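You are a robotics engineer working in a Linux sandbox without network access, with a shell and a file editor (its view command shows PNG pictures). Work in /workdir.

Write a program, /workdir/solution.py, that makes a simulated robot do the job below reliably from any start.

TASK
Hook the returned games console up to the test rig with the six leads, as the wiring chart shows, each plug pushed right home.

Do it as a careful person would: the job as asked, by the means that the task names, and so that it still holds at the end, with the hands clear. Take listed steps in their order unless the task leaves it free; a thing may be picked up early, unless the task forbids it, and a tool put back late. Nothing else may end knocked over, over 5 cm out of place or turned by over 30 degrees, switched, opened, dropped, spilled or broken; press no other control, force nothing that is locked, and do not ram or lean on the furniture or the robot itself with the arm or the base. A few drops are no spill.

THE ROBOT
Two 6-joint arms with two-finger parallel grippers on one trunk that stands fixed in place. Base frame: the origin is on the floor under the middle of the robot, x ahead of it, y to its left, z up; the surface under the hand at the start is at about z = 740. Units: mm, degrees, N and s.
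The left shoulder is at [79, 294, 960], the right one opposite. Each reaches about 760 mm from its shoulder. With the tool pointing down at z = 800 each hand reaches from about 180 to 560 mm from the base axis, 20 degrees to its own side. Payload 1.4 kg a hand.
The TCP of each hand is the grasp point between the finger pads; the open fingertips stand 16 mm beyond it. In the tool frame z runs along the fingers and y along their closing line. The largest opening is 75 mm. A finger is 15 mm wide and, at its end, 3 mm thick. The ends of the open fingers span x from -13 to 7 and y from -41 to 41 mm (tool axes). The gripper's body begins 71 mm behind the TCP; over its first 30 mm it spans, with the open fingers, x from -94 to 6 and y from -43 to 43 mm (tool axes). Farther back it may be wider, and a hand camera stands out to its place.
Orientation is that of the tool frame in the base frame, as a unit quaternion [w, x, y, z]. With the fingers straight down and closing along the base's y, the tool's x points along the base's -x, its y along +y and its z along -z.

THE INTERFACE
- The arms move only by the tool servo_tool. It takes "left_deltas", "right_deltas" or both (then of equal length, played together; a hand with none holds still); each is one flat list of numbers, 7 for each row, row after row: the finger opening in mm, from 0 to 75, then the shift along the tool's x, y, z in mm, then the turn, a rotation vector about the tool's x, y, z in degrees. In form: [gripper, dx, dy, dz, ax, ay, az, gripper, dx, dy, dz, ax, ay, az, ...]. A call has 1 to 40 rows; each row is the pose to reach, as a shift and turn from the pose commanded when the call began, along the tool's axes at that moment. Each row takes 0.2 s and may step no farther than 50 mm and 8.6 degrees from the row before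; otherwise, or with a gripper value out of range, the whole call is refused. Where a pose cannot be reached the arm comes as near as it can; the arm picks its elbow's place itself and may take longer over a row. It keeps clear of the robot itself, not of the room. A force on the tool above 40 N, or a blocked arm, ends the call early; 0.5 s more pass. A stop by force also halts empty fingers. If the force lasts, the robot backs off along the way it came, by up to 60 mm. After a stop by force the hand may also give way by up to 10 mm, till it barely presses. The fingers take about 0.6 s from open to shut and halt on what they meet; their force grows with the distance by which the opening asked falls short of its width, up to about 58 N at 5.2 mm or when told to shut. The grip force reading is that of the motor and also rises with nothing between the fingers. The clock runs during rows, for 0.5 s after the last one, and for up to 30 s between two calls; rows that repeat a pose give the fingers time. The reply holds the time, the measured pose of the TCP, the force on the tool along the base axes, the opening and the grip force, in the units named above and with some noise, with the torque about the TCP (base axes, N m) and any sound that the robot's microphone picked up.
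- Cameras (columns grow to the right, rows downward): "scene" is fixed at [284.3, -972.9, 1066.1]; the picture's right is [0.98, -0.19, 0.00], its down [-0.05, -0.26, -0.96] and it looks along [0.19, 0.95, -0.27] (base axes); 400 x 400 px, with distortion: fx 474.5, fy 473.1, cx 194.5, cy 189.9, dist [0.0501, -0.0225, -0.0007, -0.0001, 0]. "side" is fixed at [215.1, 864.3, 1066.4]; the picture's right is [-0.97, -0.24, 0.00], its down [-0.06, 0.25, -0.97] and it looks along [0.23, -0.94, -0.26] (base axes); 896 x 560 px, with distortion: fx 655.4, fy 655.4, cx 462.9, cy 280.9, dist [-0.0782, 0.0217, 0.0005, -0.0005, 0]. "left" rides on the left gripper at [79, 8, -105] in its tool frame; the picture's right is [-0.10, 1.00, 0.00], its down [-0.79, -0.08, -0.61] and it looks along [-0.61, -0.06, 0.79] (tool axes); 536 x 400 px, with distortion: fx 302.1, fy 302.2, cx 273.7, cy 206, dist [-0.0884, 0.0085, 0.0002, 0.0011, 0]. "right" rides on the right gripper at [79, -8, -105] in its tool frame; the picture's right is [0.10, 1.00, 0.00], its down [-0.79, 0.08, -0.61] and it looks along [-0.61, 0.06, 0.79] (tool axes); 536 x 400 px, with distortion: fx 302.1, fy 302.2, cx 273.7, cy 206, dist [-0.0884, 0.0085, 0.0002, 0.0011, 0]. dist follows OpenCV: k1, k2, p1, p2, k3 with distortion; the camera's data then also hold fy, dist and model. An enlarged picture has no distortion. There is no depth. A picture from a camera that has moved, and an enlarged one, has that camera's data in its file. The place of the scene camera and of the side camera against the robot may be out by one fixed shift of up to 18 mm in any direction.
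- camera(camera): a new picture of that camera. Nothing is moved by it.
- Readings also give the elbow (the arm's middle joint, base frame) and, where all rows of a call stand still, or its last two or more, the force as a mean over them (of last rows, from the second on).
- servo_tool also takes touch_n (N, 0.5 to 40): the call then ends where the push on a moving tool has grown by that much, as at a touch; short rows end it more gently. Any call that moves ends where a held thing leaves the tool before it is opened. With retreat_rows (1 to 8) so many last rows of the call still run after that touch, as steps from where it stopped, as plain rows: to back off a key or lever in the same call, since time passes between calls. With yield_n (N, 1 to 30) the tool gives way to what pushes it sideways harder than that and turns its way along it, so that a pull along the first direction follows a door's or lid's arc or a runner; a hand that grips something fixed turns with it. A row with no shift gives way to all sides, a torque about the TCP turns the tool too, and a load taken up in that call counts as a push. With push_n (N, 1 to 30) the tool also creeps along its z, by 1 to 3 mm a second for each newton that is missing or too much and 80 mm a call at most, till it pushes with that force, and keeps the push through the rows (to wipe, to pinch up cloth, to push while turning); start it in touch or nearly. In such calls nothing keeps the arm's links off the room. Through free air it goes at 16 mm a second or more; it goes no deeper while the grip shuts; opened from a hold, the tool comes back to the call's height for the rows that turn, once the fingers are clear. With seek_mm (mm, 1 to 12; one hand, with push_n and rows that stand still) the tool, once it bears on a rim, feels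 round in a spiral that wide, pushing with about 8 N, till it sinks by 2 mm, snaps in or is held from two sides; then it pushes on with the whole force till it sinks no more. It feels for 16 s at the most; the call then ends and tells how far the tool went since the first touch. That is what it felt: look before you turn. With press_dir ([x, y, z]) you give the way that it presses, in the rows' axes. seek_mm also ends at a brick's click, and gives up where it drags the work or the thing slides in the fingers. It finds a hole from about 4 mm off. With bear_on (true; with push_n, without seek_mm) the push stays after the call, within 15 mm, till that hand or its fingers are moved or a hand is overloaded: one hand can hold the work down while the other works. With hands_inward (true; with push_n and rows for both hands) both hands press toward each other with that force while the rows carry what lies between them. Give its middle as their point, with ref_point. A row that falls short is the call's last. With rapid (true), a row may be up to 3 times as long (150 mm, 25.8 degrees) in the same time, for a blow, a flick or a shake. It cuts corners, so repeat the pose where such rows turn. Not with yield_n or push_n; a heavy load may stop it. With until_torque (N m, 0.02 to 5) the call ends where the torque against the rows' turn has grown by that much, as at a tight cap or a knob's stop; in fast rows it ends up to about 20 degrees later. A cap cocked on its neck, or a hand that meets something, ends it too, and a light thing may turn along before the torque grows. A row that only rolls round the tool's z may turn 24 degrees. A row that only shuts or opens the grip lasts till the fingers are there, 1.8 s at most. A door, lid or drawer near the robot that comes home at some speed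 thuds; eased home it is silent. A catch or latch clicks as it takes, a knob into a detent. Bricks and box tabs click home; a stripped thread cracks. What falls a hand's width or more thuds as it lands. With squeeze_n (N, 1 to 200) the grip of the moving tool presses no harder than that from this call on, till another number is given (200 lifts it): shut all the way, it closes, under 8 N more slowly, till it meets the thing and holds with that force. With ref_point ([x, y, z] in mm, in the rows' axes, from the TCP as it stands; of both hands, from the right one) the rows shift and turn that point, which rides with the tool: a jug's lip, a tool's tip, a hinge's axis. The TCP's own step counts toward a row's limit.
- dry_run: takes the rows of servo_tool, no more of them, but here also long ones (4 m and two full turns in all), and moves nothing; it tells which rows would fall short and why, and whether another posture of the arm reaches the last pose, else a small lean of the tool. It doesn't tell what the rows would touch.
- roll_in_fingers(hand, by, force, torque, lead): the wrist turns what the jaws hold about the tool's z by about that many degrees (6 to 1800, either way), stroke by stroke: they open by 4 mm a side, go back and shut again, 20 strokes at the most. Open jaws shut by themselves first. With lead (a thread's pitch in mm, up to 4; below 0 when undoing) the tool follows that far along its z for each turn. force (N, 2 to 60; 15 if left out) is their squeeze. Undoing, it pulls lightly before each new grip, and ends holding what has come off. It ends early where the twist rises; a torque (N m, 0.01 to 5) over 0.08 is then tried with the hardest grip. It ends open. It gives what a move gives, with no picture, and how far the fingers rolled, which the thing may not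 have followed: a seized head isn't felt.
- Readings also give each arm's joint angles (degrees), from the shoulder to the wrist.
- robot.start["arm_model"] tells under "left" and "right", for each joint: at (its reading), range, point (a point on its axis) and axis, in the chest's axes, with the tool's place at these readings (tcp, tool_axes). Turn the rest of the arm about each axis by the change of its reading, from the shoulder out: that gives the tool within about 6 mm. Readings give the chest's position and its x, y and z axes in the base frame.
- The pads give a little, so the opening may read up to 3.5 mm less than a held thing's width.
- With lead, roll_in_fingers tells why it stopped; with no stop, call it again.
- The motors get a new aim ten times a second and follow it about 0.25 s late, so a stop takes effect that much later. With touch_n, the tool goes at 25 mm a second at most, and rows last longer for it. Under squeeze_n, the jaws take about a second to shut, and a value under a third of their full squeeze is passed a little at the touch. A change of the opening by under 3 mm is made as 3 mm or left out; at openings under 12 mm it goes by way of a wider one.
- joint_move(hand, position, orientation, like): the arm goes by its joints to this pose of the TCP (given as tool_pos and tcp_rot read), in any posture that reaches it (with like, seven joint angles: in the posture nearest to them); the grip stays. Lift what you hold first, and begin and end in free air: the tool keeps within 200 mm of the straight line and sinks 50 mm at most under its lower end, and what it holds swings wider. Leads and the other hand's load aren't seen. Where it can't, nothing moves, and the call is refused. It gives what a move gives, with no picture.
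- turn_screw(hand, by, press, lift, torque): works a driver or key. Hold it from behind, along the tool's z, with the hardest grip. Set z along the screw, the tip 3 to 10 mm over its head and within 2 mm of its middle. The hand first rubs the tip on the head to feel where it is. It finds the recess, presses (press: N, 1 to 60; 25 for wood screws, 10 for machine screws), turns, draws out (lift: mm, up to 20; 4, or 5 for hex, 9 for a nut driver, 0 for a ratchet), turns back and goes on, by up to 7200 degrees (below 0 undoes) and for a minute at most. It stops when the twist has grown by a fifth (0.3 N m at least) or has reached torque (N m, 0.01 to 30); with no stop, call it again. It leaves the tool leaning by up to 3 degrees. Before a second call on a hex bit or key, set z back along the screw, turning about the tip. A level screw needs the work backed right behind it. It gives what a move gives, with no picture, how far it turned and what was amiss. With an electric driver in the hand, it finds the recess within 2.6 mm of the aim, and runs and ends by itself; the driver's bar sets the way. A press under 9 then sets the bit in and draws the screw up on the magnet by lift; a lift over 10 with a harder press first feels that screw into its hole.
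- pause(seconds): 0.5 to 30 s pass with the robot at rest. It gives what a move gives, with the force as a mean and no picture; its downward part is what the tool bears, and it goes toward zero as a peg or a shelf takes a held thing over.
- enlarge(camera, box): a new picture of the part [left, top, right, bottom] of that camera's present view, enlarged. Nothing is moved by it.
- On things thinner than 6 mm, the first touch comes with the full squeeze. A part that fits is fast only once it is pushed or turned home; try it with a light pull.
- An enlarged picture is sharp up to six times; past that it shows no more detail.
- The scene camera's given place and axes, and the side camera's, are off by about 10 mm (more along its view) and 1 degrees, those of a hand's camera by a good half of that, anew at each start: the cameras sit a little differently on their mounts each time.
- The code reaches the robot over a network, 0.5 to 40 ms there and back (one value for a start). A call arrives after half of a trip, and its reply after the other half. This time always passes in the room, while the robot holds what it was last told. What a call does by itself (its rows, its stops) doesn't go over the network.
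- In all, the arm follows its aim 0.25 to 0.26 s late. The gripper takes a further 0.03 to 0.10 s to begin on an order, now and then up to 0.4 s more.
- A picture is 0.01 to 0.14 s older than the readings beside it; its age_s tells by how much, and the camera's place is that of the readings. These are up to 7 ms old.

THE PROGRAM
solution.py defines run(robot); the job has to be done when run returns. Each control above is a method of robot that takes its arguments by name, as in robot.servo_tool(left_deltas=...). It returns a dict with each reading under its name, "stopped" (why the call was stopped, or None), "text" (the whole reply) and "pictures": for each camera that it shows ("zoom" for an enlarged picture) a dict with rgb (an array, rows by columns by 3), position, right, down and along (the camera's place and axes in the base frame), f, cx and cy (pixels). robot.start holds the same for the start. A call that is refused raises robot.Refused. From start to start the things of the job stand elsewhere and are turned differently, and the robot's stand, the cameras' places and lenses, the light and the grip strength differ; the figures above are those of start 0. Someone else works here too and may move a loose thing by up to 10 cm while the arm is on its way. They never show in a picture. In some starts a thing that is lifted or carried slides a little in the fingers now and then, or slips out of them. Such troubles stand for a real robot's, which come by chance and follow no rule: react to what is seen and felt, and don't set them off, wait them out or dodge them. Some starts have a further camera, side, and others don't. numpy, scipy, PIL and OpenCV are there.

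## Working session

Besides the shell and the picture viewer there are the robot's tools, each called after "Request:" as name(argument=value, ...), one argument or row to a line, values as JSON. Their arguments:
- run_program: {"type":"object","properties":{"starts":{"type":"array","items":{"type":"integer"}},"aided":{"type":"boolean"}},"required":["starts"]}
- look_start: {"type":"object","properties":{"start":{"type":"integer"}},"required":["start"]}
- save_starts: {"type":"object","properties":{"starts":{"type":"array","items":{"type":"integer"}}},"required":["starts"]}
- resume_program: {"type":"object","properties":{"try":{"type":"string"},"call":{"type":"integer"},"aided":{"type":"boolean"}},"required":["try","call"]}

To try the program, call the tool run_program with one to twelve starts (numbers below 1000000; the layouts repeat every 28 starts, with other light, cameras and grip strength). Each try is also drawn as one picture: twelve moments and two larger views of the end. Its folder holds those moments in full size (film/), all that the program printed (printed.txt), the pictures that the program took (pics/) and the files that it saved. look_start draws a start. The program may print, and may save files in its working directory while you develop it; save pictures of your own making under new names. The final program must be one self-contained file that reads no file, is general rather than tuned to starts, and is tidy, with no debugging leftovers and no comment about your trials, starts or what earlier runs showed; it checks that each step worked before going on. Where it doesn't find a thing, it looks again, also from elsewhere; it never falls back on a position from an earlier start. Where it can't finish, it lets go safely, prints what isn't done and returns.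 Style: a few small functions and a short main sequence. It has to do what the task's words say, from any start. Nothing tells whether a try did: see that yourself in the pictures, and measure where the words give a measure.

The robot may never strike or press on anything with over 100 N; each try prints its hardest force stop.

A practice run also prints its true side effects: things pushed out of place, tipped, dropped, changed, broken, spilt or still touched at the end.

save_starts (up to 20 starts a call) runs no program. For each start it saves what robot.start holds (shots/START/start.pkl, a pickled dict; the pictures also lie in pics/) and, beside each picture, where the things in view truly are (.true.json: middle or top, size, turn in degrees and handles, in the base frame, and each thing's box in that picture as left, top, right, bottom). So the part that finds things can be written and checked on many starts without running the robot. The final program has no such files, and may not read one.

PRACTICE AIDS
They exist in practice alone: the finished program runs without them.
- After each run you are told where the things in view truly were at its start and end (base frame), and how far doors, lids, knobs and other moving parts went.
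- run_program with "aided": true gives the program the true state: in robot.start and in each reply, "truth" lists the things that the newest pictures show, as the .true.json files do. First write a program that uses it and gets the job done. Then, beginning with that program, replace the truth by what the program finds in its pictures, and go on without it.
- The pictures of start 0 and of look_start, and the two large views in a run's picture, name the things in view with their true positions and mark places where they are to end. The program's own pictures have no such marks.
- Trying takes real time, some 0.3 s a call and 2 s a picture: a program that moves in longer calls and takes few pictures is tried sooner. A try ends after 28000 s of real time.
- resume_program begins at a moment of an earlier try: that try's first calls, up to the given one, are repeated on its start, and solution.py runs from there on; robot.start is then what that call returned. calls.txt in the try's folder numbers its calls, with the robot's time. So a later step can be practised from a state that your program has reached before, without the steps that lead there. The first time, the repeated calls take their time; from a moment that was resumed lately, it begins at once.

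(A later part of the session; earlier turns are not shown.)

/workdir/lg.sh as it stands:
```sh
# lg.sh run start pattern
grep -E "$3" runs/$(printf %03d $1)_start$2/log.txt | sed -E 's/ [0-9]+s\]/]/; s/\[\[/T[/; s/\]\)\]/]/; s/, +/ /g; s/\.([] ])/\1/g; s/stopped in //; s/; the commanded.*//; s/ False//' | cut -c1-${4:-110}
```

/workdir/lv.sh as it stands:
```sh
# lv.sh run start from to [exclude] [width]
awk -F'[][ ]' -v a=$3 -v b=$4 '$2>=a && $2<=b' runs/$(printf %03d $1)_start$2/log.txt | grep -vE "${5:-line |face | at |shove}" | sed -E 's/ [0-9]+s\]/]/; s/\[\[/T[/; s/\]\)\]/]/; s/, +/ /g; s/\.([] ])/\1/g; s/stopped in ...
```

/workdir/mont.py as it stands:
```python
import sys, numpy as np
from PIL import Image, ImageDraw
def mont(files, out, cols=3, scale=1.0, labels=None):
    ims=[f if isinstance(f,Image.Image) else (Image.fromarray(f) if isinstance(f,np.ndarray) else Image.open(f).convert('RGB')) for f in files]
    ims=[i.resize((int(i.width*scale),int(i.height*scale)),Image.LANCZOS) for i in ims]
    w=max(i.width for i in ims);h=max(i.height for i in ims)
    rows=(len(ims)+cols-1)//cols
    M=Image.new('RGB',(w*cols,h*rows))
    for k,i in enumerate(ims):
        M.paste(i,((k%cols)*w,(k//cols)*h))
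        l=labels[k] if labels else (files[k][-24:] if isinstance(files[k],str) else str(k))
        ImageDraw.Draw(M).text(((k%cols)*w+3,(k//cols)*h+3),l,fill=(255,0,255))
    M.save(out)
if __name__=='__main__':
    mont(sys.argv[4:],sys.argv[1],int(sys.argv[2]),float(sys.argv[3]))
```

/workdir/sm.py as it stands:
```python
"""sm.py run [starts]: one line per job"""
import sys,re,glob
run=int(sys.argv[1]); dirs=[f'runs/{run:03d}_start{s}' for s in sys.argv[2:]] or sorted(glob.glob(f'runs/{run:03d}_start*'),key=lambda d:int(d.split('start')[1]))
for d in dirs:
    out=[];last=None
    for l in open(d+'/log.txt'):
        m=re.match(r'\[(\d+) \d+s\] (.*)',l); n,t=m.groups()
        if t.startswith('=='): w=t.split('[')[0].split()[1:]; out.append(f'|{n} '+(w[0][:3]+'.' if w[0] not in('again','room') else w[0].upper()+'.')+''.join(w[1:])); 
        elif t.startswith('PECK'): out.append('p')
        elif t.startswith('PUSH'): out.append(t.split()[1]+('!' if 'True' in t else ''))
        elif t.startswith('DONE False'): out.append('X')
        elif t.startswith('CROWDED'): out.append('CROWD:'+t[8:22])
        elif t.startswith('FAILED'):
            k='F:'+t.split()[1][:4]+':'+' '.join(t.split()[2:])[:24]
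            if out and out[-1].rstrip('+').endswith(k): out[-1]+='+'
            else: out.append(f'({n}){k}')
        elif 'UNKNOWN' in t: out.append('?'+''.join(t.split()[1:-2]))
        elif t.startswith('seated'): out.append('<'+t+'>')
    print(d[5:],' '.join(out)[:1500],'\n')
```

Request:
run_program(
  starts=[138,129,117,123,133,134,136,137,115,130,112,124],
)

```text
start 138: the program ran to its end; ended at 1396 s after 1018 calls; force stops 0; side effects: none; picture: runs/039_start138/film.png
truly, at the start (base frame, mm): black lead middle [307.0, 84.0, 742.0]; black plug middle [327.0, 291.0, 746.0], turned -6.0 degrees; black plug middle [286.0, -124.0, 746.0], turned 174.0 degrees; red lead middle [480.0, 152.0, 742.0]; red plug middle [480.0, 359.0, 746.0], turned 0.0 degrees; red plug middle [480.0, -55.0, 746.0], turned 180.0 degrees; green lead middle [439.0, 172.0, 743.0]; green plug middle [445.0, 340.0, 746.0], turned -2.0 degrees; green plug middle [432.0, 5.0, 746.0], turned 178.0 degrees; white lead middle [388.0, -311.0, 742.0]; white plug middle [340.0, -155.0, 745.0], turned 13.0 degrees; white plug middle [434.0, -468.0, 745.0], turned -168.0 degrees; blue lead middle [472.0, -363.0, 742.0]; blue plug middle [474.0, -155.0, 745.0], turned 0.0 degrees; blue plug middle [471.0, -572.0, 745.0], turned 180.0 degrees; yellow lead middle [366.0, -346.0, 744.0]
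truly, at the end (base frame, mm): black lead middle [436.0, 177.0, 760.0]; black plug middle [519.0, 317.0, 774.0], turned -89.0 degrees; black plug middle [520.0, 33.0, 774.0], turned -91.0 degrees; red lead middle [421.0, 97.0, 755.0]; red plug middle [517.0, 212.0, 773.0], turned -90.0 degrees; red plug middle [519.0, -13.0, 774.0], turned -91.0 degrees; green lead middle [449.0, 35.0, 762.0]; green plug middle [523.0, 137.0, 774.0], turned -90.0 degrees; green plug middle [524.0, -59.0, 774.0], turned -90.0 degrees; white lead middle [462.0, -211.0, 764.0]; white plug middle [519.0, -106.0, 774.0], turned -87.0 degrees; white plug middle [518.0, -305.0, 774.0], turned -90.0 degrees; blue lead middle [429.0, -278.0, 753.0]; blue plug middle [520.0, -151.0, 773.0], turned -90.0 degrees; blue plug middle [518.0, -405.0, 774.0], turned -90.0 degrees; yellow lead middle [448.0, -351.0, 762.0]
[976 1335s] seated 12
[1018 1396s] seated 12

start 129: the program ran to its end; ended at 1462 s after 1049 calls; force stops 0; side effects: none; picture: runs/039_start129/film.png
truly, at the start (base frame, mm): black lead middle [380.0, 53.0, 742.0]; black plug middle [409.0, 259.0, 746.0], turned -8.0 degrees; black plug middle [349.0, -154.0, 746.0], turned 171.0 degrees; red lead middle [496.0, 138.0, 742.0]; red plug middle [489.0, 346.0, 746.0], turned 2.0 degrees; red plug middle [502.0, -69.0, 746.0], turned -178.0 degrees; green lead middle [367.0, 96.0, 743.0]; green plug middle [370.0, 264.0, 746.0], turned 0.0 degrees; green plug middle [360.0, -72.0, 749.0], turned 179.0 degrees; white lead middle [445.0, -369.0, 742.0]; white plug middle [446.0, -206.0, 745.0], turned -1.0 degrees; white plug middle [443.0, -533.0, 745.0], turned 179.0 degrees; blue lead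 middle [495.0, -382.0, 742.0]; blue plug middle [505.0, -174.0, 745.0], turned -3.0 degrees; blue plug middle [485.0, -590.0, 745.0], turned 177.0 degrees; yellow lead middle [420.0, -314.0, 742.0]
truly, at the end (base frame, mm): black lead middle [441.0, 121.0, 762.0]; black plug middle [519.0, 267.0, 774.0], turned -89.0 degrees; black plug middle [520.0, -28.0, 774.0], turned -91.0 degrees; red lead middle [423.0, 41.0, 754.0]; red plug middle [517.0, 162.0, 774.0], turned -89.0 degrees; red plug middle [519.0, -74.0, 773.0], turned -91.0 degrees; green lead middle [449.0, -17.0, 766.0]; green plug middle [523.0, 87.0, 774.0], turned -90.0 degrees; green plug middle [524.0, -120.0, 774.0], turned -91.0 degrees; white lead middle [441.0, -264.0, 761.0]; white plug middle [519.0, -168.0, 773.0], turned -85.0 degrees; white plug middle [517.0, -354.0, 774.0], turned -92.0 degrees; blue lead middle [425.0, -332.0, 754.0]; blue plug middle [520.0, -212.0, 774.0], turned -90.0 degrees; blue plug middle [517.0, -454.0, 774.0], turned -91.0 degrees; yellow lead middle [442.0, -409.0, 763.0]
[1007 1399s] seated 12
[1049 1462s] seated 12

start 117: the program ran to its end; ended at 1242 s after 927 calls; force stops 0; side effects: none; picture: runs/039_start117/film.png
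truly, at the start (base frame, mm): black lead middle [384.0, 27.0, 742.0]; black plug middle [409.0, 234.0, 746.0], turned -7.0 degrees; black plug middle [356.0, -180.0, 746.0], turned 170.0 degrees; red lead middle [484.0, 124.0, 742.0]; red plug middle [490.0, 331.0, 746.0], turned -2.0 degrees; red plug middle [478.0, -84.0, 746.0], turned 178.0 degrees; green lead middle [445.0, 102.0, 743.0]; green plug middle [445.0, 270.0, 746.0], turned 0.0 degrees; green plug middle [445.0, -66.0, 746.0], turned -180.0 degrees; white lead middle [314.0, -279.0, 742.0]; white plug middle [276.0, -120.0, 745.0], turned 14.0 degrees; white plug middle [353.0, -438.0, 745.0], turned -166.0 degrees; blue lead middle [406.0, -293.0, 745.0]; blue plug middle [350.0, -93.0, 746.0], turned 14.0 degrees; blue plug middle [471.0, -490.0, 745.0], turned -163.0 degrees; yellow lead middle [405.0, -388.0, 742.0]
truly, at the end (base frame, mm): black lead middle [439.0, 120.0, 763.0]; black plug middle [519.0, 267.0, 774.0], turned -89.0 degrees; black plug middle [520.0, -26.0, 774.0], turned -91.0 degrees; red lead middle [423.0, 45.0, 754.0]; red plug middle [517.0, 162.0, 774.0], turned -90.0 degrees; red plug middle [519.0, -73.0, 774.0], turned -90.0 degrees; green lead middle [449.0, -16.0, 762.0]; green plug middle [523.0, 87.0, 774.0], turned -90.0 degrees; green plug middle [524.0, -118.0, 774.0], turned -91.0 degrees; white lead middle [443.0, -261.0, 765.0]; white plug middle [520.0, -165.0, 774.0], turned -89.0 degrees; white plug middle [518.0, -355.0, 774.0], turned -91.0 degrees; blue lead middle [426.0, -330.0, 755.0]; blue plug middle [520.0, -211.0, 774.0], turned -89.0 degrees; blue plug middle [518.0, -455.0, 774.0], turned -90.0 degrees; yellow lead middle [442.0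, -407.0, 761.0]
[882 1176s] seated 12
[927 1242s] seated 12

start 123: the program ran to its end; ended at 1734 s after 1231 calls; force stops 1, the hardest at 40 N; side effects: none; picture: runs/039_start123/film.png
truly, at the start (base frame, mm): black lead middle [504.0, 122.0, 742.0]; black plug middle [509.0, 330.0, 746.0], turned -1.0 degrees; black plug middle [500.0, -87.0, 746.0], turned 179.0 degrees; red lead middle [486.0, 299.0, 742.0]; red plug middle [484.0, 507.0, 746.0], turned 1.0 degrees; red plug middle [488.0, 92.0, 746.0], turned -179.0 degrees; green lead middle [387.0, 219.0, 743.0]; green plug middle [382.0, 387.0, 746.0], turned 2.0 degrees; green plug middle [392.0, 51.0, 746.0], turned -178.0 degrees; white lead middle [335.0, -178.0, 742.0]; white plug middle [331.0, -15.0, 745.0], turned 1.0 degrees; white plug middle [338.0, -342.0, 745.0], turned -179.0 degrees; blue lead middle [397.0, -227.0, 742.0]; blue plug middle [456.0, -27.0, 745.0], turned -13.0 degrees; blue plug middle [341.0, -427.0, 745.0], turned 164.0 degrees; yellow lead middle [429.0, -271.0, 744.0]
truly, at the end (base frame, mm): black lead middle [454.0, 276.0, 764.0]; black plug middle [517.0, 416.0, 774.0], turned -88.0 degrees; black plug middle [520.0, 122.0, 773.0], turned -90.0 degrees; red lead middle [425.0, 186.0, 756.0]; red plug middle [517.0, 312.0, 774.0], turned -90.0 degrees; red plug middle [516.0, 74.0, 775.0], turned -86.0 degrees; green lead middle [492.0, 126.0, 774.0]; green plug middle [523.0, 237.0, 774.0], turned -89.0 degrees; green plug middle [524.0, 31.0, 774.0], turned -92.0 degrees; white lead middle [442.0, -115.0, 764.0]; white plug middle [519.0, -17.0, 774.0], turned -86.0 degrees; white plug middle [518.0, -205.0, 774.0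], turned -90.0 degrees; blue lead middle [425.0, -181.0, 756.0]; blue plug middle [520.0, -62.0, 774.0], turned -89.0 degrees; blue plug middle [517.0, -305.0, 774.0], turned -90.0 degrees; yellow lead middle [444.0, -259.0, 755.0]
[1189 1672s] seated 12
[1231 1734s] seated 12

start 133: the program ran to its end; ended at 1235 s after 925 calls; force stops 0; side effects: none; picture: runs/039_start133/film.png
truly, at the start (base frame, mm): black lead middle [377.0, 158.0, 742.0]; black plug middle [371.0, 367.0, 746.0], turned 5.0 degrees; black plug middle [367.0, -50.0, 746.0], turned 176.0 degrees; red lead middle [490.0, 256.0, 742.0]; red plug middle [494.0, 463.0, 746.0], turned -1.0 degrees; red plug middle [486.0, 48.0, 746.0], turned 179.0 degrees; green lead middle [416.0, 291.0, 743.0]; green plug middle [386.0, 456.0, 746.0], turned 10.0 degrees; green plug middle [446.0, 126.0, 746.0], turned -170.0 degrees; white lead middle [450.0, -188.0, 742.0]; white plug middle [445.0, -24.0, 745.0], turned 2.0 degrees; white plug middle [455.0, -351.0, 745.0], turned -178.0 degrees; blue lead middle [500.0, -254.0, 742.0]; blue plug middle [508.0, -45.0, 745.0], turned -2.0 degrees; blue plug middle [491.0, -462.0, 745.0], turned 178.0 degrees; yellow lead middle [365.0, -181.0, 742.0]
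truly, at the end (base frame, mm): black lead middle [440.0, 272.0, 763.0]; black plug middle [519.0, 417.0, 774.0], turned -90.0 degrees; black plug middle [520.0, 123.0, 774.0], turned -92.0 degrees; red lead middle [423.0, 195.0, 754.0]; red plug middle [517.0, 312.0, 774.0], turned -90.0 degrees; red plug middle [519.0, 76.0, 773.0], turned -90.0 degrees; green lead middle [449.0, 135.0, 763.0]; green plug middle [523.0, 237.0, 774.0], turned -90.0 degrees; green plug middle [524.0, 30.0, 774.0], turned -90.0 degrees; white lead middle [443.0, -113.0, 761.0]; white plug middle [520.0, -17.0, 774.0], turned -88.0 degrees; white plug middle [518.0, -205.0, 774.0], turned -90.0 degrees; blue lead middle [425.0, -184.0, 754.0]; blue plug middle [520.0, -62.0, 774.0], turned -89.0 degrees; blue plug middle [519.0, -305.0, 774.0], turned -90.0 degrees; yellow lead middle [442.0, -258.0, 763.0]
[880 1168s] seated 12
[925 1235s] seated 12

start 134: the program ran to its end; ended at 1639 s after 1137 calls; force stops 0; side effects: none; picture: runs/039_start134/film.png
truly, at the start (base frame, mm): black lead middle [395.0, 128.0, 742.0]; black plug middle [412.0, 336.0, 746.0], turned -5.0 degrees; black plug middle [377.0, -80.0, 746.0], turned 175.0 degrees; red lead middle [426.0, -11.0, 743.0]; red plug middle [487.0, 188.0, 746.0], turned -17.0 degrees; red plug middle [369.0, -210.0, 746.0], turned 164.0 degrees; green lead middle [468.0, 58.0, 743.0]; green plug middle [439.0, 223.0, 746.0], turned 9.0 degrees; green plug middle [496.0, -107.0, 746.0], turned -170.0 degrees; white lead middle [442.0, -368.0, 742.0]; white plug middle [445.0, -204.0, 745.0], turned -1.0 degrees; white plug middle [439.0, -531.0, 745.0], turned 179.0 degrees; blue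 lead middle [480.0, -388.0, 742.0]; blue plug middle [480.0, -179.0, 745.0], turned 0.0 degrees; blue plug middle [480.0, -596.0, 745.0], turned -180.0 degrees; yellow lead middle [392.0, -321.0, 742.0]
truly, at the end (base frame, mm): black lead middle [443.0, 117.0, 759.0]; black plug middle [518.0, 267.0, 774.0], turned -90.0 degrees; black plug middle [520.0, -33.0, 774.0], turned -92.0 degrees; red lead middle [439.0, 22.0, 757.0]; red plug middle [517.0, 162.0, 774.0], turned -90.0 degrees; red plug middle [519.0, -80.0, 774.0], turned -89.0 degrees; green lead middle [454.0, -17.0, 758.0]; green plug middle [523.0, 87.0, 774.0], turned -89.0 degrees; green plug middle [524.0, -126.0, 774.0], turned -91.0 degrees; white lead middle [441.0, -265.0, 761.0]; white plug middle [520.0, -173.0, 774.0], turned -87.0 degrees; white plug middle [518.0, -354.0, 774.0], turned -93.0 degrees; blue lead middle [424.0, -337.0, 754.0]; blue plug middle [520.0, -218.0, 774.0], turned -90.0 degrees; blue plug middle [518.0, -455.0, 774.0], turned -91.0 degrees; yellow lead middle [439.0, -412.0, 762.0]
[1095 1577s] seated 12
[1137 1639s] seated 12

start 136: the program ran to its end; ended at 1615 s after 1111 calls; force stops 0; side effects: none; picture: runs/039_start136/film.png
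truly, at the start (base frame, mm): black lead middle [363.0, 206.0, 742.0]; black plug middle [334.0, 412.0, 746.0], turned 8.0 degrees; black plug middle [392.0, -1.0, 746.0], turned -172.0 degrees; red lead middle [494.0, 201.0, 742.0]; red plug middle [507.0, 408.0, 746.0], turned -4.0 degrees; red plug middle [480.0, -6.0, 746.0], turned 176.0 degrees; green lead middle [441.0, 250.0, 743.0]; green plug middle [433.0, 418.0, 746.0], turned 3.0 degrees; green plug middle [449.0, 82.0, 746.0], turned -177.0 degrees; white lead middle [445.0, -288.0, 742.0]; white plug middle [445.0, -125.0, 745.0], turned 0.0 degrees; white plug middle [445.0, -451.0, 745.0], turned 180.0 degrees; blue lead middle [480.0, -288.0, 742.0]; blue plug middle [480.0, -80.0, 745.0], turned 0.0 degrees; blue plug middle [480.0, -496.0, 745.0], turned -180.0 degrees; yellow lead middle [323.0, -212.0, 742.0]
truly, at the end (base frame, mm): black lead middle [442.0, 218.0, 763.0]; black plug middle [518.0, 366.0, 774.0], turned -88.0 degrees; black plug middle [520.0, 67.0, 774.0], turned -91.0 degrees; red lead middle [425.0, 144.0, 754.0]; red plug middle [517.0, 262.0, 774.0], turned -90.0 degrees; red plug middle [519.0, 20.0, 773.0], turned -90.0 degrees; green lead middle [451.0, 82.0, 763.0]; green plug middle [523.0, 187.0, 774.0], turned -90.0 degrees; green plug middle [524.0, -26.0, 774.0], turned -90.0 degrees; white lead middle [441.0, -162.0, 759.0]; white plug middle [520.0, -72.0, 773.0], turned -89.0 degrees; white plug middle [517.0, -253.0, 773.0], turned -94.0 degrees; blue lead middle [424.0, -229.0, 755.0]; blue plug middle [520.0, -118.0, 774.0], turned -90.0 degrees; blue plug middle [517.0, -354.0, 773.0], turned -94.0 degrees; yellow lead middle [440.0, -311.0,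 762.0]
[1069 1556s] seated 12
[1111 1615s] seated 12

start 137: the program ran to its end; ended at 1268 s after 944 calls; force stops 0; side effects: none; picture: runs/039_start137/film.png
truly, at the start (base frame, mm): black lead middle [323.0, 41.0, 742.0]; black plug middle [389.0, 239.0, 746.0], turned -18.0 degrees; black plug middle [257.0, -157.0, 746.0], turned 162.0 degrees; red lead middle [487.0, 142.0, 742.0]; red plug middle [496.0, 350.0, 746.0], turned -3.0 degrees; red plug middle [478.0, -65.0, 746.0], turned 177.0 degrees; green lead middle [433.0, 117.0, 743.0]; green plug middle [438.0, 285.0, 746.0], turned -2.0 degrees; green plug middle [429.0, -51.0, 746.0], turned 178.0 degrees; white lead middle [436.0, -417.0, 742.0]; white plug middle [430.0, -254.0, 745.0], turned 2.0 degrees; white plug middle [442.0, -581.0, 745.0], turned -178.0 degrees; blue lead middle [463.0, -367.0, 742.0]; blue plug middle [444.0, -159.0, 745.0], turned 5.0 degrees; blue plug middle [483.0, -574.0, 745.0], turned -175.0 degrees; yellow lead middle [362.0, -316.0, 742.0]
truly, at the end (base frame, mm): black lead middle [438.0, 123.0, 762.0]; black plug middle [519.0, 267.0, 774.0], turned -90.0 degrees; black plug middle [520.0, -24.0, 774.0], turned -91.0 degrees; red lead middle [423.0, 45.0, 754.0]; red plug middle [517.0, 162.0, 774.0], turned -90.0 degrees; red plug middle [518.0, -71.0, 773.0], turned -86.0 degrees; green lead middle [448.0, -13.0, 762.0]; green plug middle [523.0, 87.0, 774.0], turned -90.0 degrees; green plug middle [524.0, -116.0, 774.0], turned -90.0 degrees; white lead middle [444.0, -258.0, 760.0]; white plug middle [520.0, -162.0, 774.0], turned -89.0 degrees; white plug middle [517.0, -354.0, 773.0], turned -93.0 degrees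; blue lead middle [426.0, -330.0, 755.0]; blue plug middle [519.0, -209.0, 774.0], turned -87.0 degrees; blue plug middle [518.0, -455.0, 774.0], turned -91.0 degrees; yellow lead middle [443.0, -406.0, 763.0]
[902 1207s] seated 12
[944 1268s] seated 12

start 115: the program ran to its end; ended at 1363 s after 980 calls; force stops 0; side effects: none; picture: runs/039_start115/film.png
truly, at the start (base frame, mm): black lead middle [360.0, 193.0, 742.0]; black plug middle [358.0, 402.0, 746.0], turned 1.0 degrees; black plug middle [362.0, -16.0, 746.0], turned -179.0 degrees; red lead middle [469.0, 283.0, 742.0]; red plug middle [460.0, 490.0, 746.0], turned 2.0 degrees; red plug middle [478.0, 75.0, 746.0], turned -178.0 degrees; green lead middle [441.0, 241.0, 743.0]; green plug middle [454.0, 408.0, 746.0], turned -5.0 degrees; green plug middle [427.0, 73.0, 746.0], turned 175.0 degrees; white lead middle [445.0, -238.0, 742.0]; white plug middle [445.0, -75.0, 745.0], turned 0.0 degrees; white plug middle [445.0, -401.0, 745.0], turned 180.0 degrees; blue lead middle [485.0, -212.0, 742.0]; blue plug middle [479.0, -4.0, 745.0], turned 2.0 degrees; blue plug middle [492.0, -420.0, 745.0], turned -178.0 degrees; yellow lead middle [322.0, -178.0, 742.0]
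truly, at the end (base frame, mm): black lead middle [439.0, 272.0, 762.0]; black plug middle [519.0, 417.0, 774.0], turned -89.0 degrees; black plug middle [520.0, 124.0, 774.0], turned -91.0 degrees; red lead middle [423.0, 196.0, 754.0]; red plug middle [517.0, 312.0, 774.0], turned -90.0 degrees; red plug middle [519.0, 78.0, 774.0], turned -90.0 degrees; green lead middle [449.0, 135.0, 762.0]; green plug middle [523.0, 237.0, 774.0], turned -90.0 degrees; green plug middle [524.0, 32.0, 774.0], turned -90.0 degrees; white lead middle [444.0, -114.0, 757.0]; white plug middle [519.0, -16.0, 773.0], turned -85.0 degrees; white plug middle [518.0, -205.0, 774.0], turned -90.0 degrees; blue lead middle [427.0, -180.0, 754.0]; blue plug middle [520.0, -60.0, 774.0], turned -89.0 degrees; blue plug middle [518.0, -305.0, 774.0], turned -90.0 degrees; yellow lead middle [443.0, -257.0, 762.0]
[938 1303s] seated 12
[980 1364s] seated 12

start 130: the program ran to its end; ended at 1302 s after 936 calls; force stops 0; side effects: none; picture: runs/039_start130/film.png
truly, at the start (base frame, mm): black lead middle [345.0, 314.0, 743.0]; black plug middle [339.0, 522.0, 746.0], turned 1.0 degrees; black plug middle [381.0, 109.0, 747.0], turned -160.0 degrees; red lead middle [373.0, 237.0, 742.0]; red plug middle [376.0, 444.0, 746.0], turned -1.0 degrees; red plug middle [369.0, 30.0, 746.0], turned -179.0 degrees; green lead middle [453.0, 348.0, 743.0]; green plug middle [460.0, 516.0, 746.0], turned -2.0 degrees; green plug middle [446.0, 180.0, 746.0], turned 178.0 degrees; white lead middle [325.0, -76.0, 742.0]; white plug middle [317.0, 87.0, 745.0], turned 3.0 degrees; white plug middle [334.0, -239.0, 745.0], turned -177.0 degrees; blue lead middle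 [477.0, -182.0, 742.0]; blue plug middle [470.0, 27.0, 745.0], turned 2.0 degrees; blue plug middle [483.0, -390.0, 745.0], turned -178.0 degrees; yellow lead middle [430.0, -160.0, 742.0]
truly, at the end (base frame, mm): black lead middle [443.0, 313.0, 759.0]; black plug middle [519.0, 467.0, 774.0], turned -90.0 degrees; black plug middle [520.0, 167.0, 774.0], turned -91.0 degrees; red lead middle [436.0, 243.0, 755.0]; red plug middle [517.0, 362.0, 774.0], turned -90.0 degrees; red plug middle [519.0, 120.0, 774.0], turned -89.0 degrees; green lead middle [452.0, 181.0, 759.0]; green plug middle [523.0, 287.0, 774.0], turned -90.0 degrees; green plug middle [524.0, 74.0, 774.0], turned -90.0 degrees; white lead middle [442.0, -66.0, 764.0]; white plug middle [520.0, 28.0, 774.0], turned -89.0 degrees; white plug middle [518.0, -155.0, 774.0], turned -90.0 degrees; blue lead middle [424.0, -134.0, 754.0]; blue plug middle [520.0, -18.0, 773.0], turned -89.0 degrees; blue plug middle [519.0, -255.0, 774.0], turned -90.0 degrees; yellow lead middle [439.0, -211.0, 760.0]
[894 1241s] seated 12
[936 1302s] seated 12

start 112: the program ran to its end; ended at 1500 s after 1041 calls; force stops 0; side effects: none; picture: runs/039_start112/film.png
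truly, at the start (base frame, mm): black lead middle [297.0, 97.0, 742.0]; black plug middle [279.0, 305.0, 746.0], turned 5.0 degrees; black plug middle [314.0, -110.0, 746.0], turned -175.0 degrees; red lead middle [497.0, 212.0, 742.0]; red plug middle [499.0, 419.0, 746.0], turned -1.0 degrees; red plug middle [495.0, 4.0, 746.0], turned 179.0 degrees; green lead middle [389.0, 202.0, 743.0]; green plug middle [384.0, 370.0, 746.0], turned 1.0 degrees; green plug middle [393.0, 34.0, 746.0], turned -179.0 degrees; white lead middle [349.0, -189.0, 742.0]; white plug middle [354.0, -26.0, 745.0], turned 1.0 degrees; white plug middle [327.0, -351.0, 745.0], turned 169.0 degrees; blue lead middle [467.0, -307.0, 742.0]; blue plug middle [451.0, -99.0, 745.0], turned 4.0 degrees; blue plug middle [483.0, -515.0, 745.0], turned -176.0 degrees; yellow lead middle [384.0, -291.0, 742.0]
truly, at the end (base frame, mm): black lead middle [439.0, 222.0, 762.0]; black plug middle [519.0, 367.0, 774.0], turned -89.0 degrees; black plug middle [520.0, 74.0, 774.0], turned -91.0 degrees; red lead middle [423.0, 145.0, 754.0]; red plug middle [517.0, 262.0, 774.0], turned -90.0 degrees; red plug middle [519.0, 27.0, 773.0], turned -90.0 degrees; green lead middle [449.0, 85.0, 762.0]; green plug middle [523.0, 187.0, 774.0], turned -90.0 degrees; green plug middle [524.0, -19.0, 774.0], turned -90.0 degrees; white lead middle [444.0, -162.0, 764.0]; white plug middle [520.0, -65.0, 774.0], turned -89.0 degrees; white plug middle [518.0, -255.0, 774.0], turned -89.0 degrees; blue lead middle [426.0, -231.0, 754.0]; blue plug middle [520.0, -111.0, 774.0], turned -89.0 degrees; blue plug middle [518.0, -355.0, 773.0], turned -90.0 degrees; yellow lead middle [442.0, -307.0, 760.0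]
[999 1440s] seated 12
[1041 1500s] seated 12

start 124: the program ran to its end; ended at 1322 s after 961 calls; force stops 0; side effects: none; picture: runs/039_start124/film.png
truly, at the start (base frame, mm): black lead middle [329.0, 128.0, 742.0]; black plug middle [346.0, 336.0, 746.0], turned -5.0 degrees; black plug middle [312.0, -80.0, 746.0], turned 175.0 degrees; red lead middle [490.0, 205.0, 742.0]; red plug middle [484.0, 413.0, 746.0], turned 2.0 degrees; red plug middle [496.0, -2.0, 746.0], turned -178.0 degrees; green lead middle [433.0, 246.0, 743.0]; green plug middle [429.0, 414.0, 746.0], turned 2.0 degrees; green plug middle [438.0, 78.0, 746.0], turned -178.0 degrees; white lead middle [401.0, -238.0, 742.0]; white plug middle [363.0, -79.0, 745.0], turned 14.0 degrees; white plug middle [439.0, -397.0, 745.0], turned -166.0 degrees; blue lead middle [479.0, -315.0, 742.0]; blue plug middle [465.0, -107.0, 745.0], turned 4.0 degrees; blue plug middle [494.0, -523.0, 745.0], turned -176.0 degrees; yellow lead middle [334.0, -220.0, 742.0]
truly, at the end (base frame, mm): black lead middle [440.0, 219.0, 762.0]; black plug middle [519.0, 367.0, 774.0], turned -89.0 degrees; black plug middle [517.0, 69.0, 774.0], turned -90.0 degrees; red lead middle [423.0, 143.0, 754.0]; red plug middle [517.0, 262.0, 774.0], turned -90.0 degrees; red plug middle [516.0, 22.0, 774.0], turned -89.0 degrees; green lead middle [449.0, 82.0, 763.0]; green plug middle [523.0, 187.0, 774.0], turned -90.0 degrees; green plug middle [522.0, -24.0, 774.0], turned -90.0 degrees; white lead middle [442.0, -165.0, 761.0]; white plug middle [518.0, -70.0, 774.0], turned -88.0 degrees; white plug middle [518.0, -255.0, 774.0], turned -90.0 degrees; blue lead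 middle [425.0, -236.0, 754.0]; blue plug middle [519.0, -115.0, 773.0], turned -91.0 degrees; blue plug middle [518.0, -355.0, 774.0], turned -90.0 degrees; yellow lead middle [440.0, -311.0, 762.0]
[919 1262s] seated 12
[961 1322s] seated 12
```

```bash
cd /workdir && python3 sm.py 39
```

```text
039_start112 |91 gre.AUDIO p 15! |161 gre.AUDIOIN p 15! |227 red.VIDEO p 15! |300 red.VIDEOIN p 15 21! |389 bla.DCOUT p 15! |450 bla.DCIN p 15! |527 blu.USB2 p 15 21! |592 blu.STICK p 15! |661 yel.NET p 15! |722 yel.NETIN p p p p p 15 21! |857 whi.USB1 p 15! |922 whi.DRIVE p p 15 21! <seated 12> <seated 12> 

039_start115 |62 ROOM.blue |106 whi.USB1 p 15! |172 whi.DRIVE p 15! |252 blu.USB2 p 15 21 27! |322 blu.STICK p 15! |390 gre.AUDIO p 15 21! |455 gre.AUDIOIN p 15! |530 red.VIDEO p 15! |590 red.VIDEOIN p 15 21! |662 bla.DCOUT p 15! |728 bla.DCIN p 15 21! |807 yel.NETIN p 15 p 15 21! |896 yel.NET p 15! <seated 12> <seated 12> 

039_start117 |91 gre.AUDIO p 15 21 27! |165 gre.AUDIOIN p 15 21! |239 red.VIDEO p 15! |305 red.VIDEOIN p 15! |374 blu.USB2 p 15! |436 blu.STICK p 15! |505 bla.DCOUT p 15 21! |568 bla.DCIN p 15! |636 yel.NET p 15! |702 yel.NETIN p 15! |773 whi.USB1 p 15 21! |838 whi.DRIVE p 15 21! <seated 12> <seated 12> 

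039_start123 |62 ROOM.red |105 bla.DCOUT CROWD:there is no ro |150 bla.DCOUT p 15! |216 bla.DCIN CROWD:something is i |263 bla.DCIN p 15! |335 gre.AUDIO p 15! |396 gre.AUDIOIN p 15! |464 red.VIDEO p p p 15 21 27! |587 red.VIDEOIN (600)F:serv:the hand is held back X |633 red.VIDEOIN p p 15 21 27! |747 yel.NET p 15 21! |820 yel.NETIN p 15! |903 blu.USB2 p 15 21! |967 blu.STICK p 15! |1046 whi.USB1 (1052)F:conn:the arm was stopped |1084 whi.USB1 p 15! |1150 whi.DRIVE p 15! <seated 12> <seated 12> 

039_start124 |91 gre.AUDIO p 15! |160 gre.AUDIOIN p 15 21! |233 red.VIDEO p 15! |295 red.VIDEOIN p 15 21! |370 bla.DCOUT p 15! |441 bla.DCIN p 15! |514 whi.USB1 p 15 21! |589 whi.DRIVE p 15! |662 blu.USB2 p 15 21! |728 blu.STICK p 15 21! |806 yel.NETIN p 15 21! |877 yel.NET p 15! <seated 12> <seated 12> 

039_start129 |62 ROOM.blue |106 red.VIDEO p 15 21! |181 red.VIDEOIN p 15! |246 whi.USB1 p 15 21! |311 whi.DRIVE p 15! |386 bla.DCOUT p 15 21! |452 bla.DCIN CROWD:something is i |499 bla.DCIN CROWD:something is i |546 bla.DCIN p 15! |617 blu.USB2 p 15! |684 blu.STICK p 15! |761 yel.NETIN p 15! |828 yel.NET p 15! |894 gre.AUDIO p 15 21! |960 gre.AUDIOIN p 15 21! <seated 12> <seated 12> 

039_start130 |91 blu.USB2 p p 15! |174 blu.STICK p 15! |247 gre.AUDIO p 15 21! |312 gre.AUDIOIN p 15! |379 red.VIDEO p 15 21! |446 red.VIDEOIN p 15 21! |518 bla.DCIN p 15 21! |588 bla.DCOUT p 15! |658 yel.NETIN p 15! |720 yel.NET p 15! |788 whi.USB1 p 15! |851 whi.DRIVE p 15 21! <seated 12> <seated 12> 

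039_start133 |62 ROOM.red |105 gre.AUDIO p 15! |166 gre.AUDIOIN p 15! |236 red.VIDEO p 15 21! |306 red.VIDEOIN p 15! |374 bla.DCOUT p 15! |437 bla.DCIN p 15! |503 whi.USB1 p 15! |563 whi.DRIVE p 15! |630 blu.USB2 p 15 21 27! |703 blu.STICK p 15 21! |774 yel.NETIN p 15 21! |842 yel.NET p 15! <seated 12> <seated 12> 

039_start134 |62 ROOM.blue |105 whi.USB1 p 15 21! (175)F:find:what lies there isn't th++ (185)F:find:no plug is seen there (185)F:conn:no loose plug is to be s |214 whi.DRIVE p p 15! |311 blu.USB2 p 15! |388 blu.STICK p 15 p 15! |490 yel.NETIN p 15 21! |560 yel.NET p p 15! |641 gre.AUDIOIN p 15! (704)F:find:no plug is seen there |709 gre.AUDIO CROWD:something is i |758 gre.AUDIO p 15! |838 red.VIDEOIN p 15! |903 red.VIDEO p 15 21! |985 bla.DCIN p 15! |1054 bla.DCOUT p 15 21! <seated 12> <seated 12> 

039_start136 |62 ROOM.red |78 ROOM.blue |123 gre.AUDIO p 15! |192 gre.AUDIOIN p 15! |259 red.VIDEO p 15! |326 red.VIDEOIN p 15 21! (411)F:find:what lies there isn't th |416 bla.DCOUT p 15! |483 bla.DCIN p 15 21! |554 whi.USB1 p p p 15 21! |681 whi.DRIVE p 15 21! |773 blu.USB2 p p 15 21 27! |881 blu.STICK p 15! |952 yel.NETIN p 15! |1017 yel.NET p 15! <seated 12> <seated 12> 

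039_start137 |62 ROOM.blue |105 gre.AUDIO p 15! |167 gre.AUDIOIN p 15! |233 red.VIDEO p 15 21! |310 red.VIDEOIN p 15! |381 bla.DCOUT p 15! |443 bla.DCIN p 15! |510 whi.USB1 p 15 21! |576 whi.DRIVE p 15! |643 blu.USB2 p 15 21! |712 blu.STICK p 15! |780 yel.NETIN p 15 21! |857 yel.NET p 15 21! <seated 12> <seated 12> 

039_start138 |62 ROOM.red |77 ROOM.yellow |120 whi.USB1 p p 15 21! |206 whi.DRIVE p 15! |272 blu.USB2 p 15! |333 blu.STICK p 15! |404 gre.AUDIO p 15! |474 gre.AUDIOIN p 15! |548 red.VIDEO CROWD:something is i |595 red.VIDEO p 15 21! |662 red.VIDEOIN p 15! |735 bla.DCOUT p 15! |796 bla.DCIN p 15 21! |873 yel.NET p 15 21! |938 yel.NETIN p 15! <seated 12> <seated 12> 
```

View /workdir/runs/039_start123/film.png

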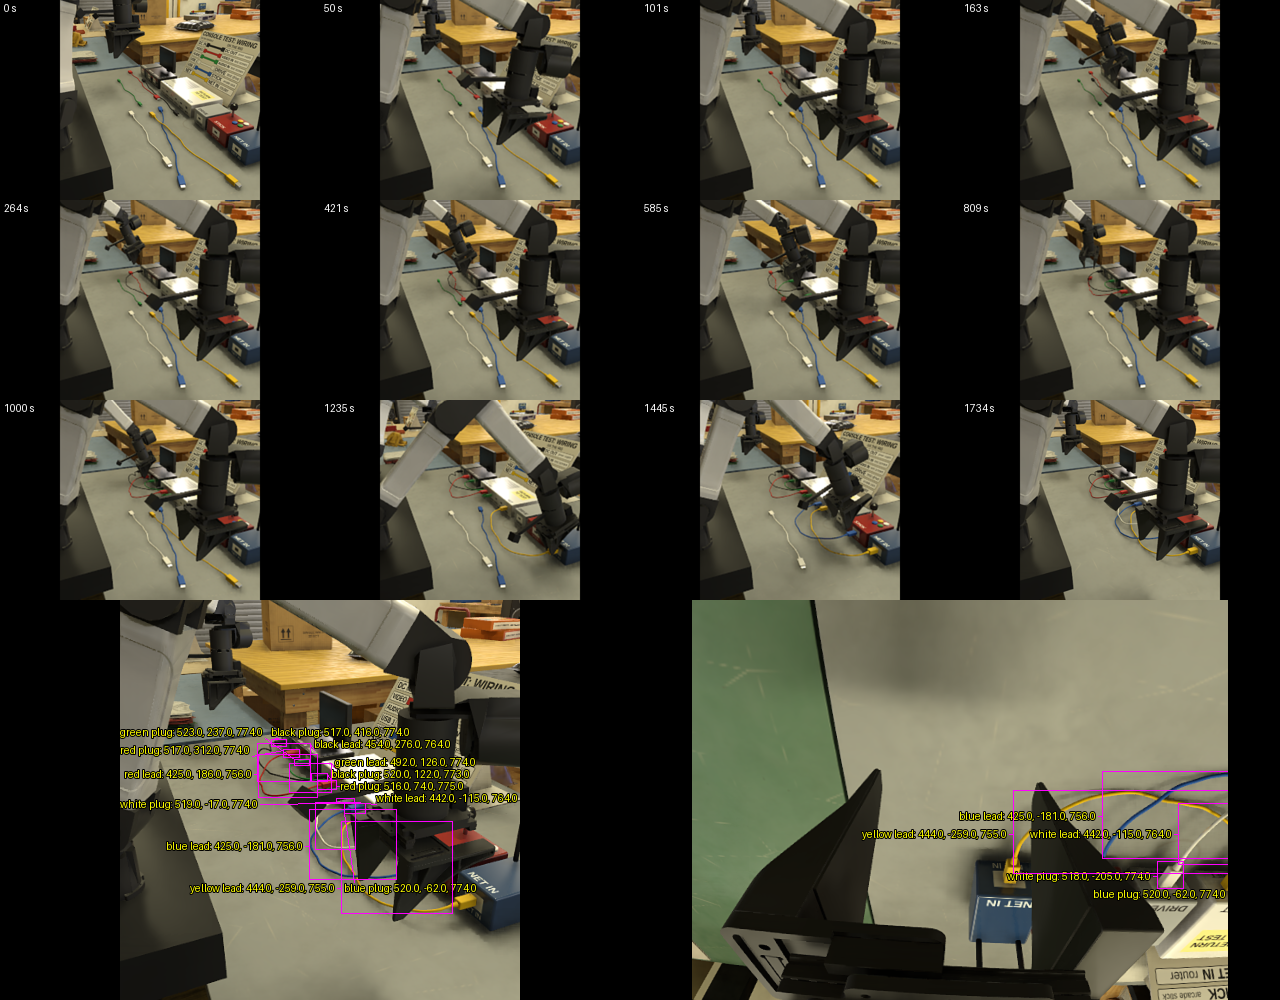

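```bash
cd /workdir && sh lv.sh 39 123 464 747 'line|face|down' 170 | head -120; sh lg.sh 39 123 'INSPECT' 170 | tail -14; cat pv.py
```

```text
[464] plug [420.8 72.5 748.9] -107.93 2 [0.1 -0.8 -0.9 0.2 -0.4 -0.3] 0.9
[464] == red VIDEO [420.8 72.5] -107.93
[464] plan VIDEO 25 0
[464] hold -4 (0 0 25) 56.19
[466] plug [418.5 71.3 749.1] -107.91 2 [1.9 -1.7 0.3 0.1 -0.1 0 ] 0.93
[469] width -0.7
[470] flat 2 1.0 0.61
[474] held [-0.9 -0.1 0.5 0.7 -0.4 -0 ] 0.92 w -0.7
[483] at [-10.4 -2.2 8.8] []
[485] at [-10 -1.2 7.8] []
[487] TOUCH red [-1 -2.6 6.9] []
[488] held [-0.2 -0 0.3 0.2 -0.8 -0 ] 0.96 w -1.0
[494] at [-4.6 -0 0.1] []
[497] held [-0 -0 0.1 0.1 0.1 -0 ] 0.88 w -1.0
[497] PECK (0 0) [-0 -1.8 0.2] []
[501] at [-5.7 1.7 9.8] []
[505] at [-8.4 1.1 8.6] []
[507] TOUCH red [-0.4 -1.1 7.1] []
[508] held [-0.2 -0.1 0.1 -0.2 -0.2 0 ] 0.88 w -1.0
[513] at [-5.2 1 0.7] []
[518] at [-5.4 0.5 -0.2] []
[521] held [0 -0 0 -0.1 0.2 0 ] 0.96 w -1.0
[521] PECK (0 0) [-0.2 -1.1 -0.3] []
[527] at [-2.3 0.7 4.2] []
[532] at [-5.3 0.6 1.7] []
[536] at [-5.2 0.3 1.2] []
[539] held [-0.1 -0 0 -0.2 -0 0 ] 0.92 w -1.0
[539] PECK (0 1.4) [0.5 -0.6 1.8] []
[540] shove 15 0 [2.5 -0.5 0.6] False []
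[541] shove 15 1 [2.6 -0.5 0.9] False []
[542] shove 15 2 [2.7 -0.5 0.8] False []
[543] PUSH 15 [3.8 0.2 1.6] False []
[544] held [-0.1 -0 -1.1 -0.2 2.2 -0 ] 1.0 w -1.0
[545] shove 21 0 [5.8 0.2 0.6] False []
[546] shove 21 1 [5.9 0.2 0.2] False []
[547] shove 21 2 [6.4 -0.1 0.7] False []
[548] PUSH 21 [6.9 -0 -0.2] False []
[549] held [-0.1 -0 -0 -0.1 0 -0 ] 0.96 w -1.0
[550] STOP row 5 (left hand): the arm was blocked
[551] shove 27 0 [7.6 0 0.2] False []
[552] HEARD servo_tool snap
[552] STOP row 5 (left hand): the arm was blocked
[553] shove 27 1 [6.4 0.4 0.1] True []
[554] PUSH 27 [6.4 0.6 0.2] True []
[555] DONE True [6.7 0.6 0.5]
[561] INSPECT VIDEO True [-0.7 -0.3 -0.3 1.2 1.2 2.2] 0.9 hole None
[564] INSPECT VIDEO IN False empty 0.98
[582] red [(4.48 449 425 59) (0.86 431 79 165) (0.73 388 203 100) (0.52 493 56 -24)]
[582] try red [449.8 425.6] 60.0
[582] hold -4 (0 0 25) 60.37
[585] plug [463.1 418.5 752.6] 65.76 -1 [2.1 3.8 0.9 -1.2 -1.4 0.7] 0.88
[585] tail 0.86 4 0.0
[585] hold -4 (0 0 25) 44.93
[587] plug [463.3 415.7 750.3] 65.66 -2 [-2.5 -1.3 -2.3 -0.8 -0.2 -0.1] 0.95
[587] == red VIDEO IN [463.3 415.7] 65.66
[587] plan VIDEO IN 25 0
[587] hold -4 (0 0 25) 44.71
[591] plug [459.3 417.2 750.9] 66.25 -1 [-0.2 4.3 0.8 0.6 0.5 0.6] 0.91
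[594] width -0.5
[595] flat -2 1.0 1.19
[600] FAILED serve the hand is held back
[601] DONE False [-37.6 31 28.2]
[607] INSPECT VIDEO True [-2.1 -0.2 0.6 1.3 1.2 3.3] 0.9 hole None
[610] INSPECT VIDEO IN False empty 0.98
[628] red [(5.18 444 408 55) (0.74 374 181 100) (0.72 378 116 -95) (0.72 432 65 165)]
[628] try red [444.9 408.8] 55.0
[628] hold -4 (0 0 25) 67.4
[631] plug [461.3 404.3 751.4] 63.46 -2 [6.8 -1.6 -0.3 -2.7 -2.9 -1.6] 0.89
[631] tail 1.0 4 0.0
[631] hold -4 (0 0 25) 47.66
[633] plug [460.3 400.2 750.6] 63.66 -2 [-4.1 -0.9 -0.6 0.6 1 0.2] 0.89
[633] == red VIDEO IN [460.3 400.2] 63.66
[633] plan VIDEO IN 25 0
[633] hold -4 (0 0 25) 48.57
[635] plug [456.7 399.1 750.9] 63.95 -1 [-2.6 2.7 0.6 0.2 0.7 0.3] 0.87
[638] width -0.5
[639] flat -2 1.0 0.6
[642] held [-1.4 -0.1 1.1 -0.7 -0.9 -0 ] 0.88 w -0.7
[648] at [-10 -0.2 8.1] []
[650] TOUCH red [-1.1 -0.1 6.2] []
[651] held [-0.4 -0.1 0.1 -0.1 -0.4 -0 ] 0.96 w -0.7
[657] at [-4.8 -0.2 -0.4] []
[660] held [-0 -0.1 0 0.2 0.1 -0 ] 1.0 w -1.0
[660] PECK (0 0) [-0.1 -1.7 0.5] []
[663] at [-7.4 -0.6 10.1] []
[666] at [-10.1 -0.4 7 ] []
[668] TOUCH red [-0.1 -0.5 7.1] []
[669] held [-0.1 -0 0.1 0 -0.3 -0 ] 1.0 w -1.0
[675] at [-5.7 -0.1 1.8] []
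[680] at [-7 0.1 -0.9] []
[685] at [-5.1 -0.1 0.9] []
[690] at [-5.6 -0.8 0.9] []
[693] held [0.1 -0 0.8 0.8 -1.5 -0 ] 0.92 w -1.0
[693] PECK (0 0) [1.9 -0.1 0.3] []
[694] shove 15 0 [2.4 0.5 -0.8] False []
[695] shove 15 1 [2.4 0.3 -0.9] False []
[696] shove 15 2 [2.6 -0.1 -1.1] False []
[697] PUSH 15 [3.7 0.2 0.3] False []
[698] held [-0 -0 -0.2 0 0.3 0 ] 1.0 w -1.0
[699] shove 21 0 [4.3 0.9 0.5] False []
[700] STOP row 6 (left hand): the arm was blocked
[701] shove 21 1 [2.9 0.4 0.3] False []
[702] shove 21 2 [6.5 -0.2 0.6] False []
[703] PUSH 21 [4.8 0.2 -0.3] False []
[704] held [0 -0 -0.1 -0.2 0.3 0 ] 1.0 w -1.0
[705] HEARD servo_tool snap
[705] STOP row 5 (left hand): the arm was blocked
[706] shove 27 0 [9.2 0.1 0.8] True []
[707] PUSH 27 [9.2 0.1 1.2] True []
[708] DONE True [9.4 0.4 0.8]
[714] INSPECT VIDEO True [-2.5 -0.2 0.7 1.2 1.2 3.2] 0.93 hole None
[717] INSPECT VIDEO IN True [-0.7 0.1 0.3 1.7 0.8 0.2] 0.94 hole None
[721] INSPECT NET False empty 0.97
[724] INSPECT NET IN False empty 0.98
[742] yellow [(6.68 403 -45 89) (5.36 462 -490 -80) (0.51 426 -273 -80) (0.33 426 -220 80)]
[742] ends [(387.7098136773878) (369.90601862889457)] -54.78 -56.42
[742] try yellow [403.5 -45.2] 90.0
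[742] hold -4 (0 0 25) 92.93
[745] plug [404.4 -43.4 747.2] 94.75 0 [3.9 -0.3 0.7 0.7 1.1 -0.3] 1.0
[745] tail 1.0 4 0.0
[1185] INSPECT USB 1 True [-2.8 -0.4 -0.1 2.6 1.5 4.4] 0.81 hole None
[1188] INSPECT DRIVE True [-4.7 -0.1 1 -0.3 0.5 0.2] 0.84 hole None
[1192] INSPECT DC IN True [0.2 -0.9 -1.1 -3.5 0.3 -0.6] 0.88 hole None
[1195] INSPECT DC OUT True [0.5 -0.7 -1.3 -3.5 0.5 0.9] 0.71 hole None
[1199] INSPECT AUDIO True [-0.7 0.6 0.1 -2.7 -0.2 -0.5] 0.86 hole None
[1202] INSPECT AUDIO IN True [-0.8 0.2 0.2 0.7 0.1 0.9] 0.98 hole None
[1206] INSPECT VIDEO True [-4 -0.3 1.2 -0 0.5 4.4] 0.99 hole None
[1209] INSPECT VIDEO IN True [-0.8 0.1 0.4 1.6 0.8 0.3] 0.93 hole None
[1213] INSPECT NET True [-3.1 -0.3 1.8 -0.2 0.2 2 ] 0.97 hole None
[1216] INSPECT NET IN True [-1.5 0.2 1 -0.4 0.6 0.1] 0.92 hole None
[1220] INSPECT USB 2 True [-3 1.3 1.7 -0.6 -0 1.1] 0.95 hole None
[1223] INSPECT STICK True [-3.6 0.3 1.4 -0.8 0.2 -0.4] 0.9 hole None
[1227] INSPECT USB 1 True [-5.4 -0.5 1.4 1.9 -0.2 4.3] 0.9 hole None
[1230] INSPECT DRIVE True [-2 -0.1 1.2 -0.3 0.6 0.1] 1.0 hole None
"""pv.py cols scale run.start:calls : raw pictures from the record"""
import numpy as np, cv2
exec(open('harness.py').read().split('class EndOfRecord')[0])
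import sys
from mont import mont
ims=[];lab=[]
for a in sys.argv[3:]:
    run,calls=a.split(':'); r,s=run.split('.'); rec=load_rec(f'runs/{int(r):03d}_start{s}')
    for n in eval(calls+','):
        while not (isinstance(rec[n][3],dict) and rec[n][1] in('camera','enlarge')): n-=1
        p=list(_unpack(rec[n][3])['pictures'].values())[0]; im=(255*(p['rgb']/255)**.8).astype(np.uint8)
        ims.append(cv2.resize(im,(536,400),interpolation=cv2.INTER_AREA)[::-1,::-1].copy()); lab.append(f'{run}:{n}')
mont(ims,'tmp/a.png',int(sys.argv[1]),float(sys.argv[2]),lab)
```

```bash
cd /workdir && python3 pv.py 3 1 39.123:464,560,561,713,714,1205,1206,1198,1191
```

```text
(no output)
```

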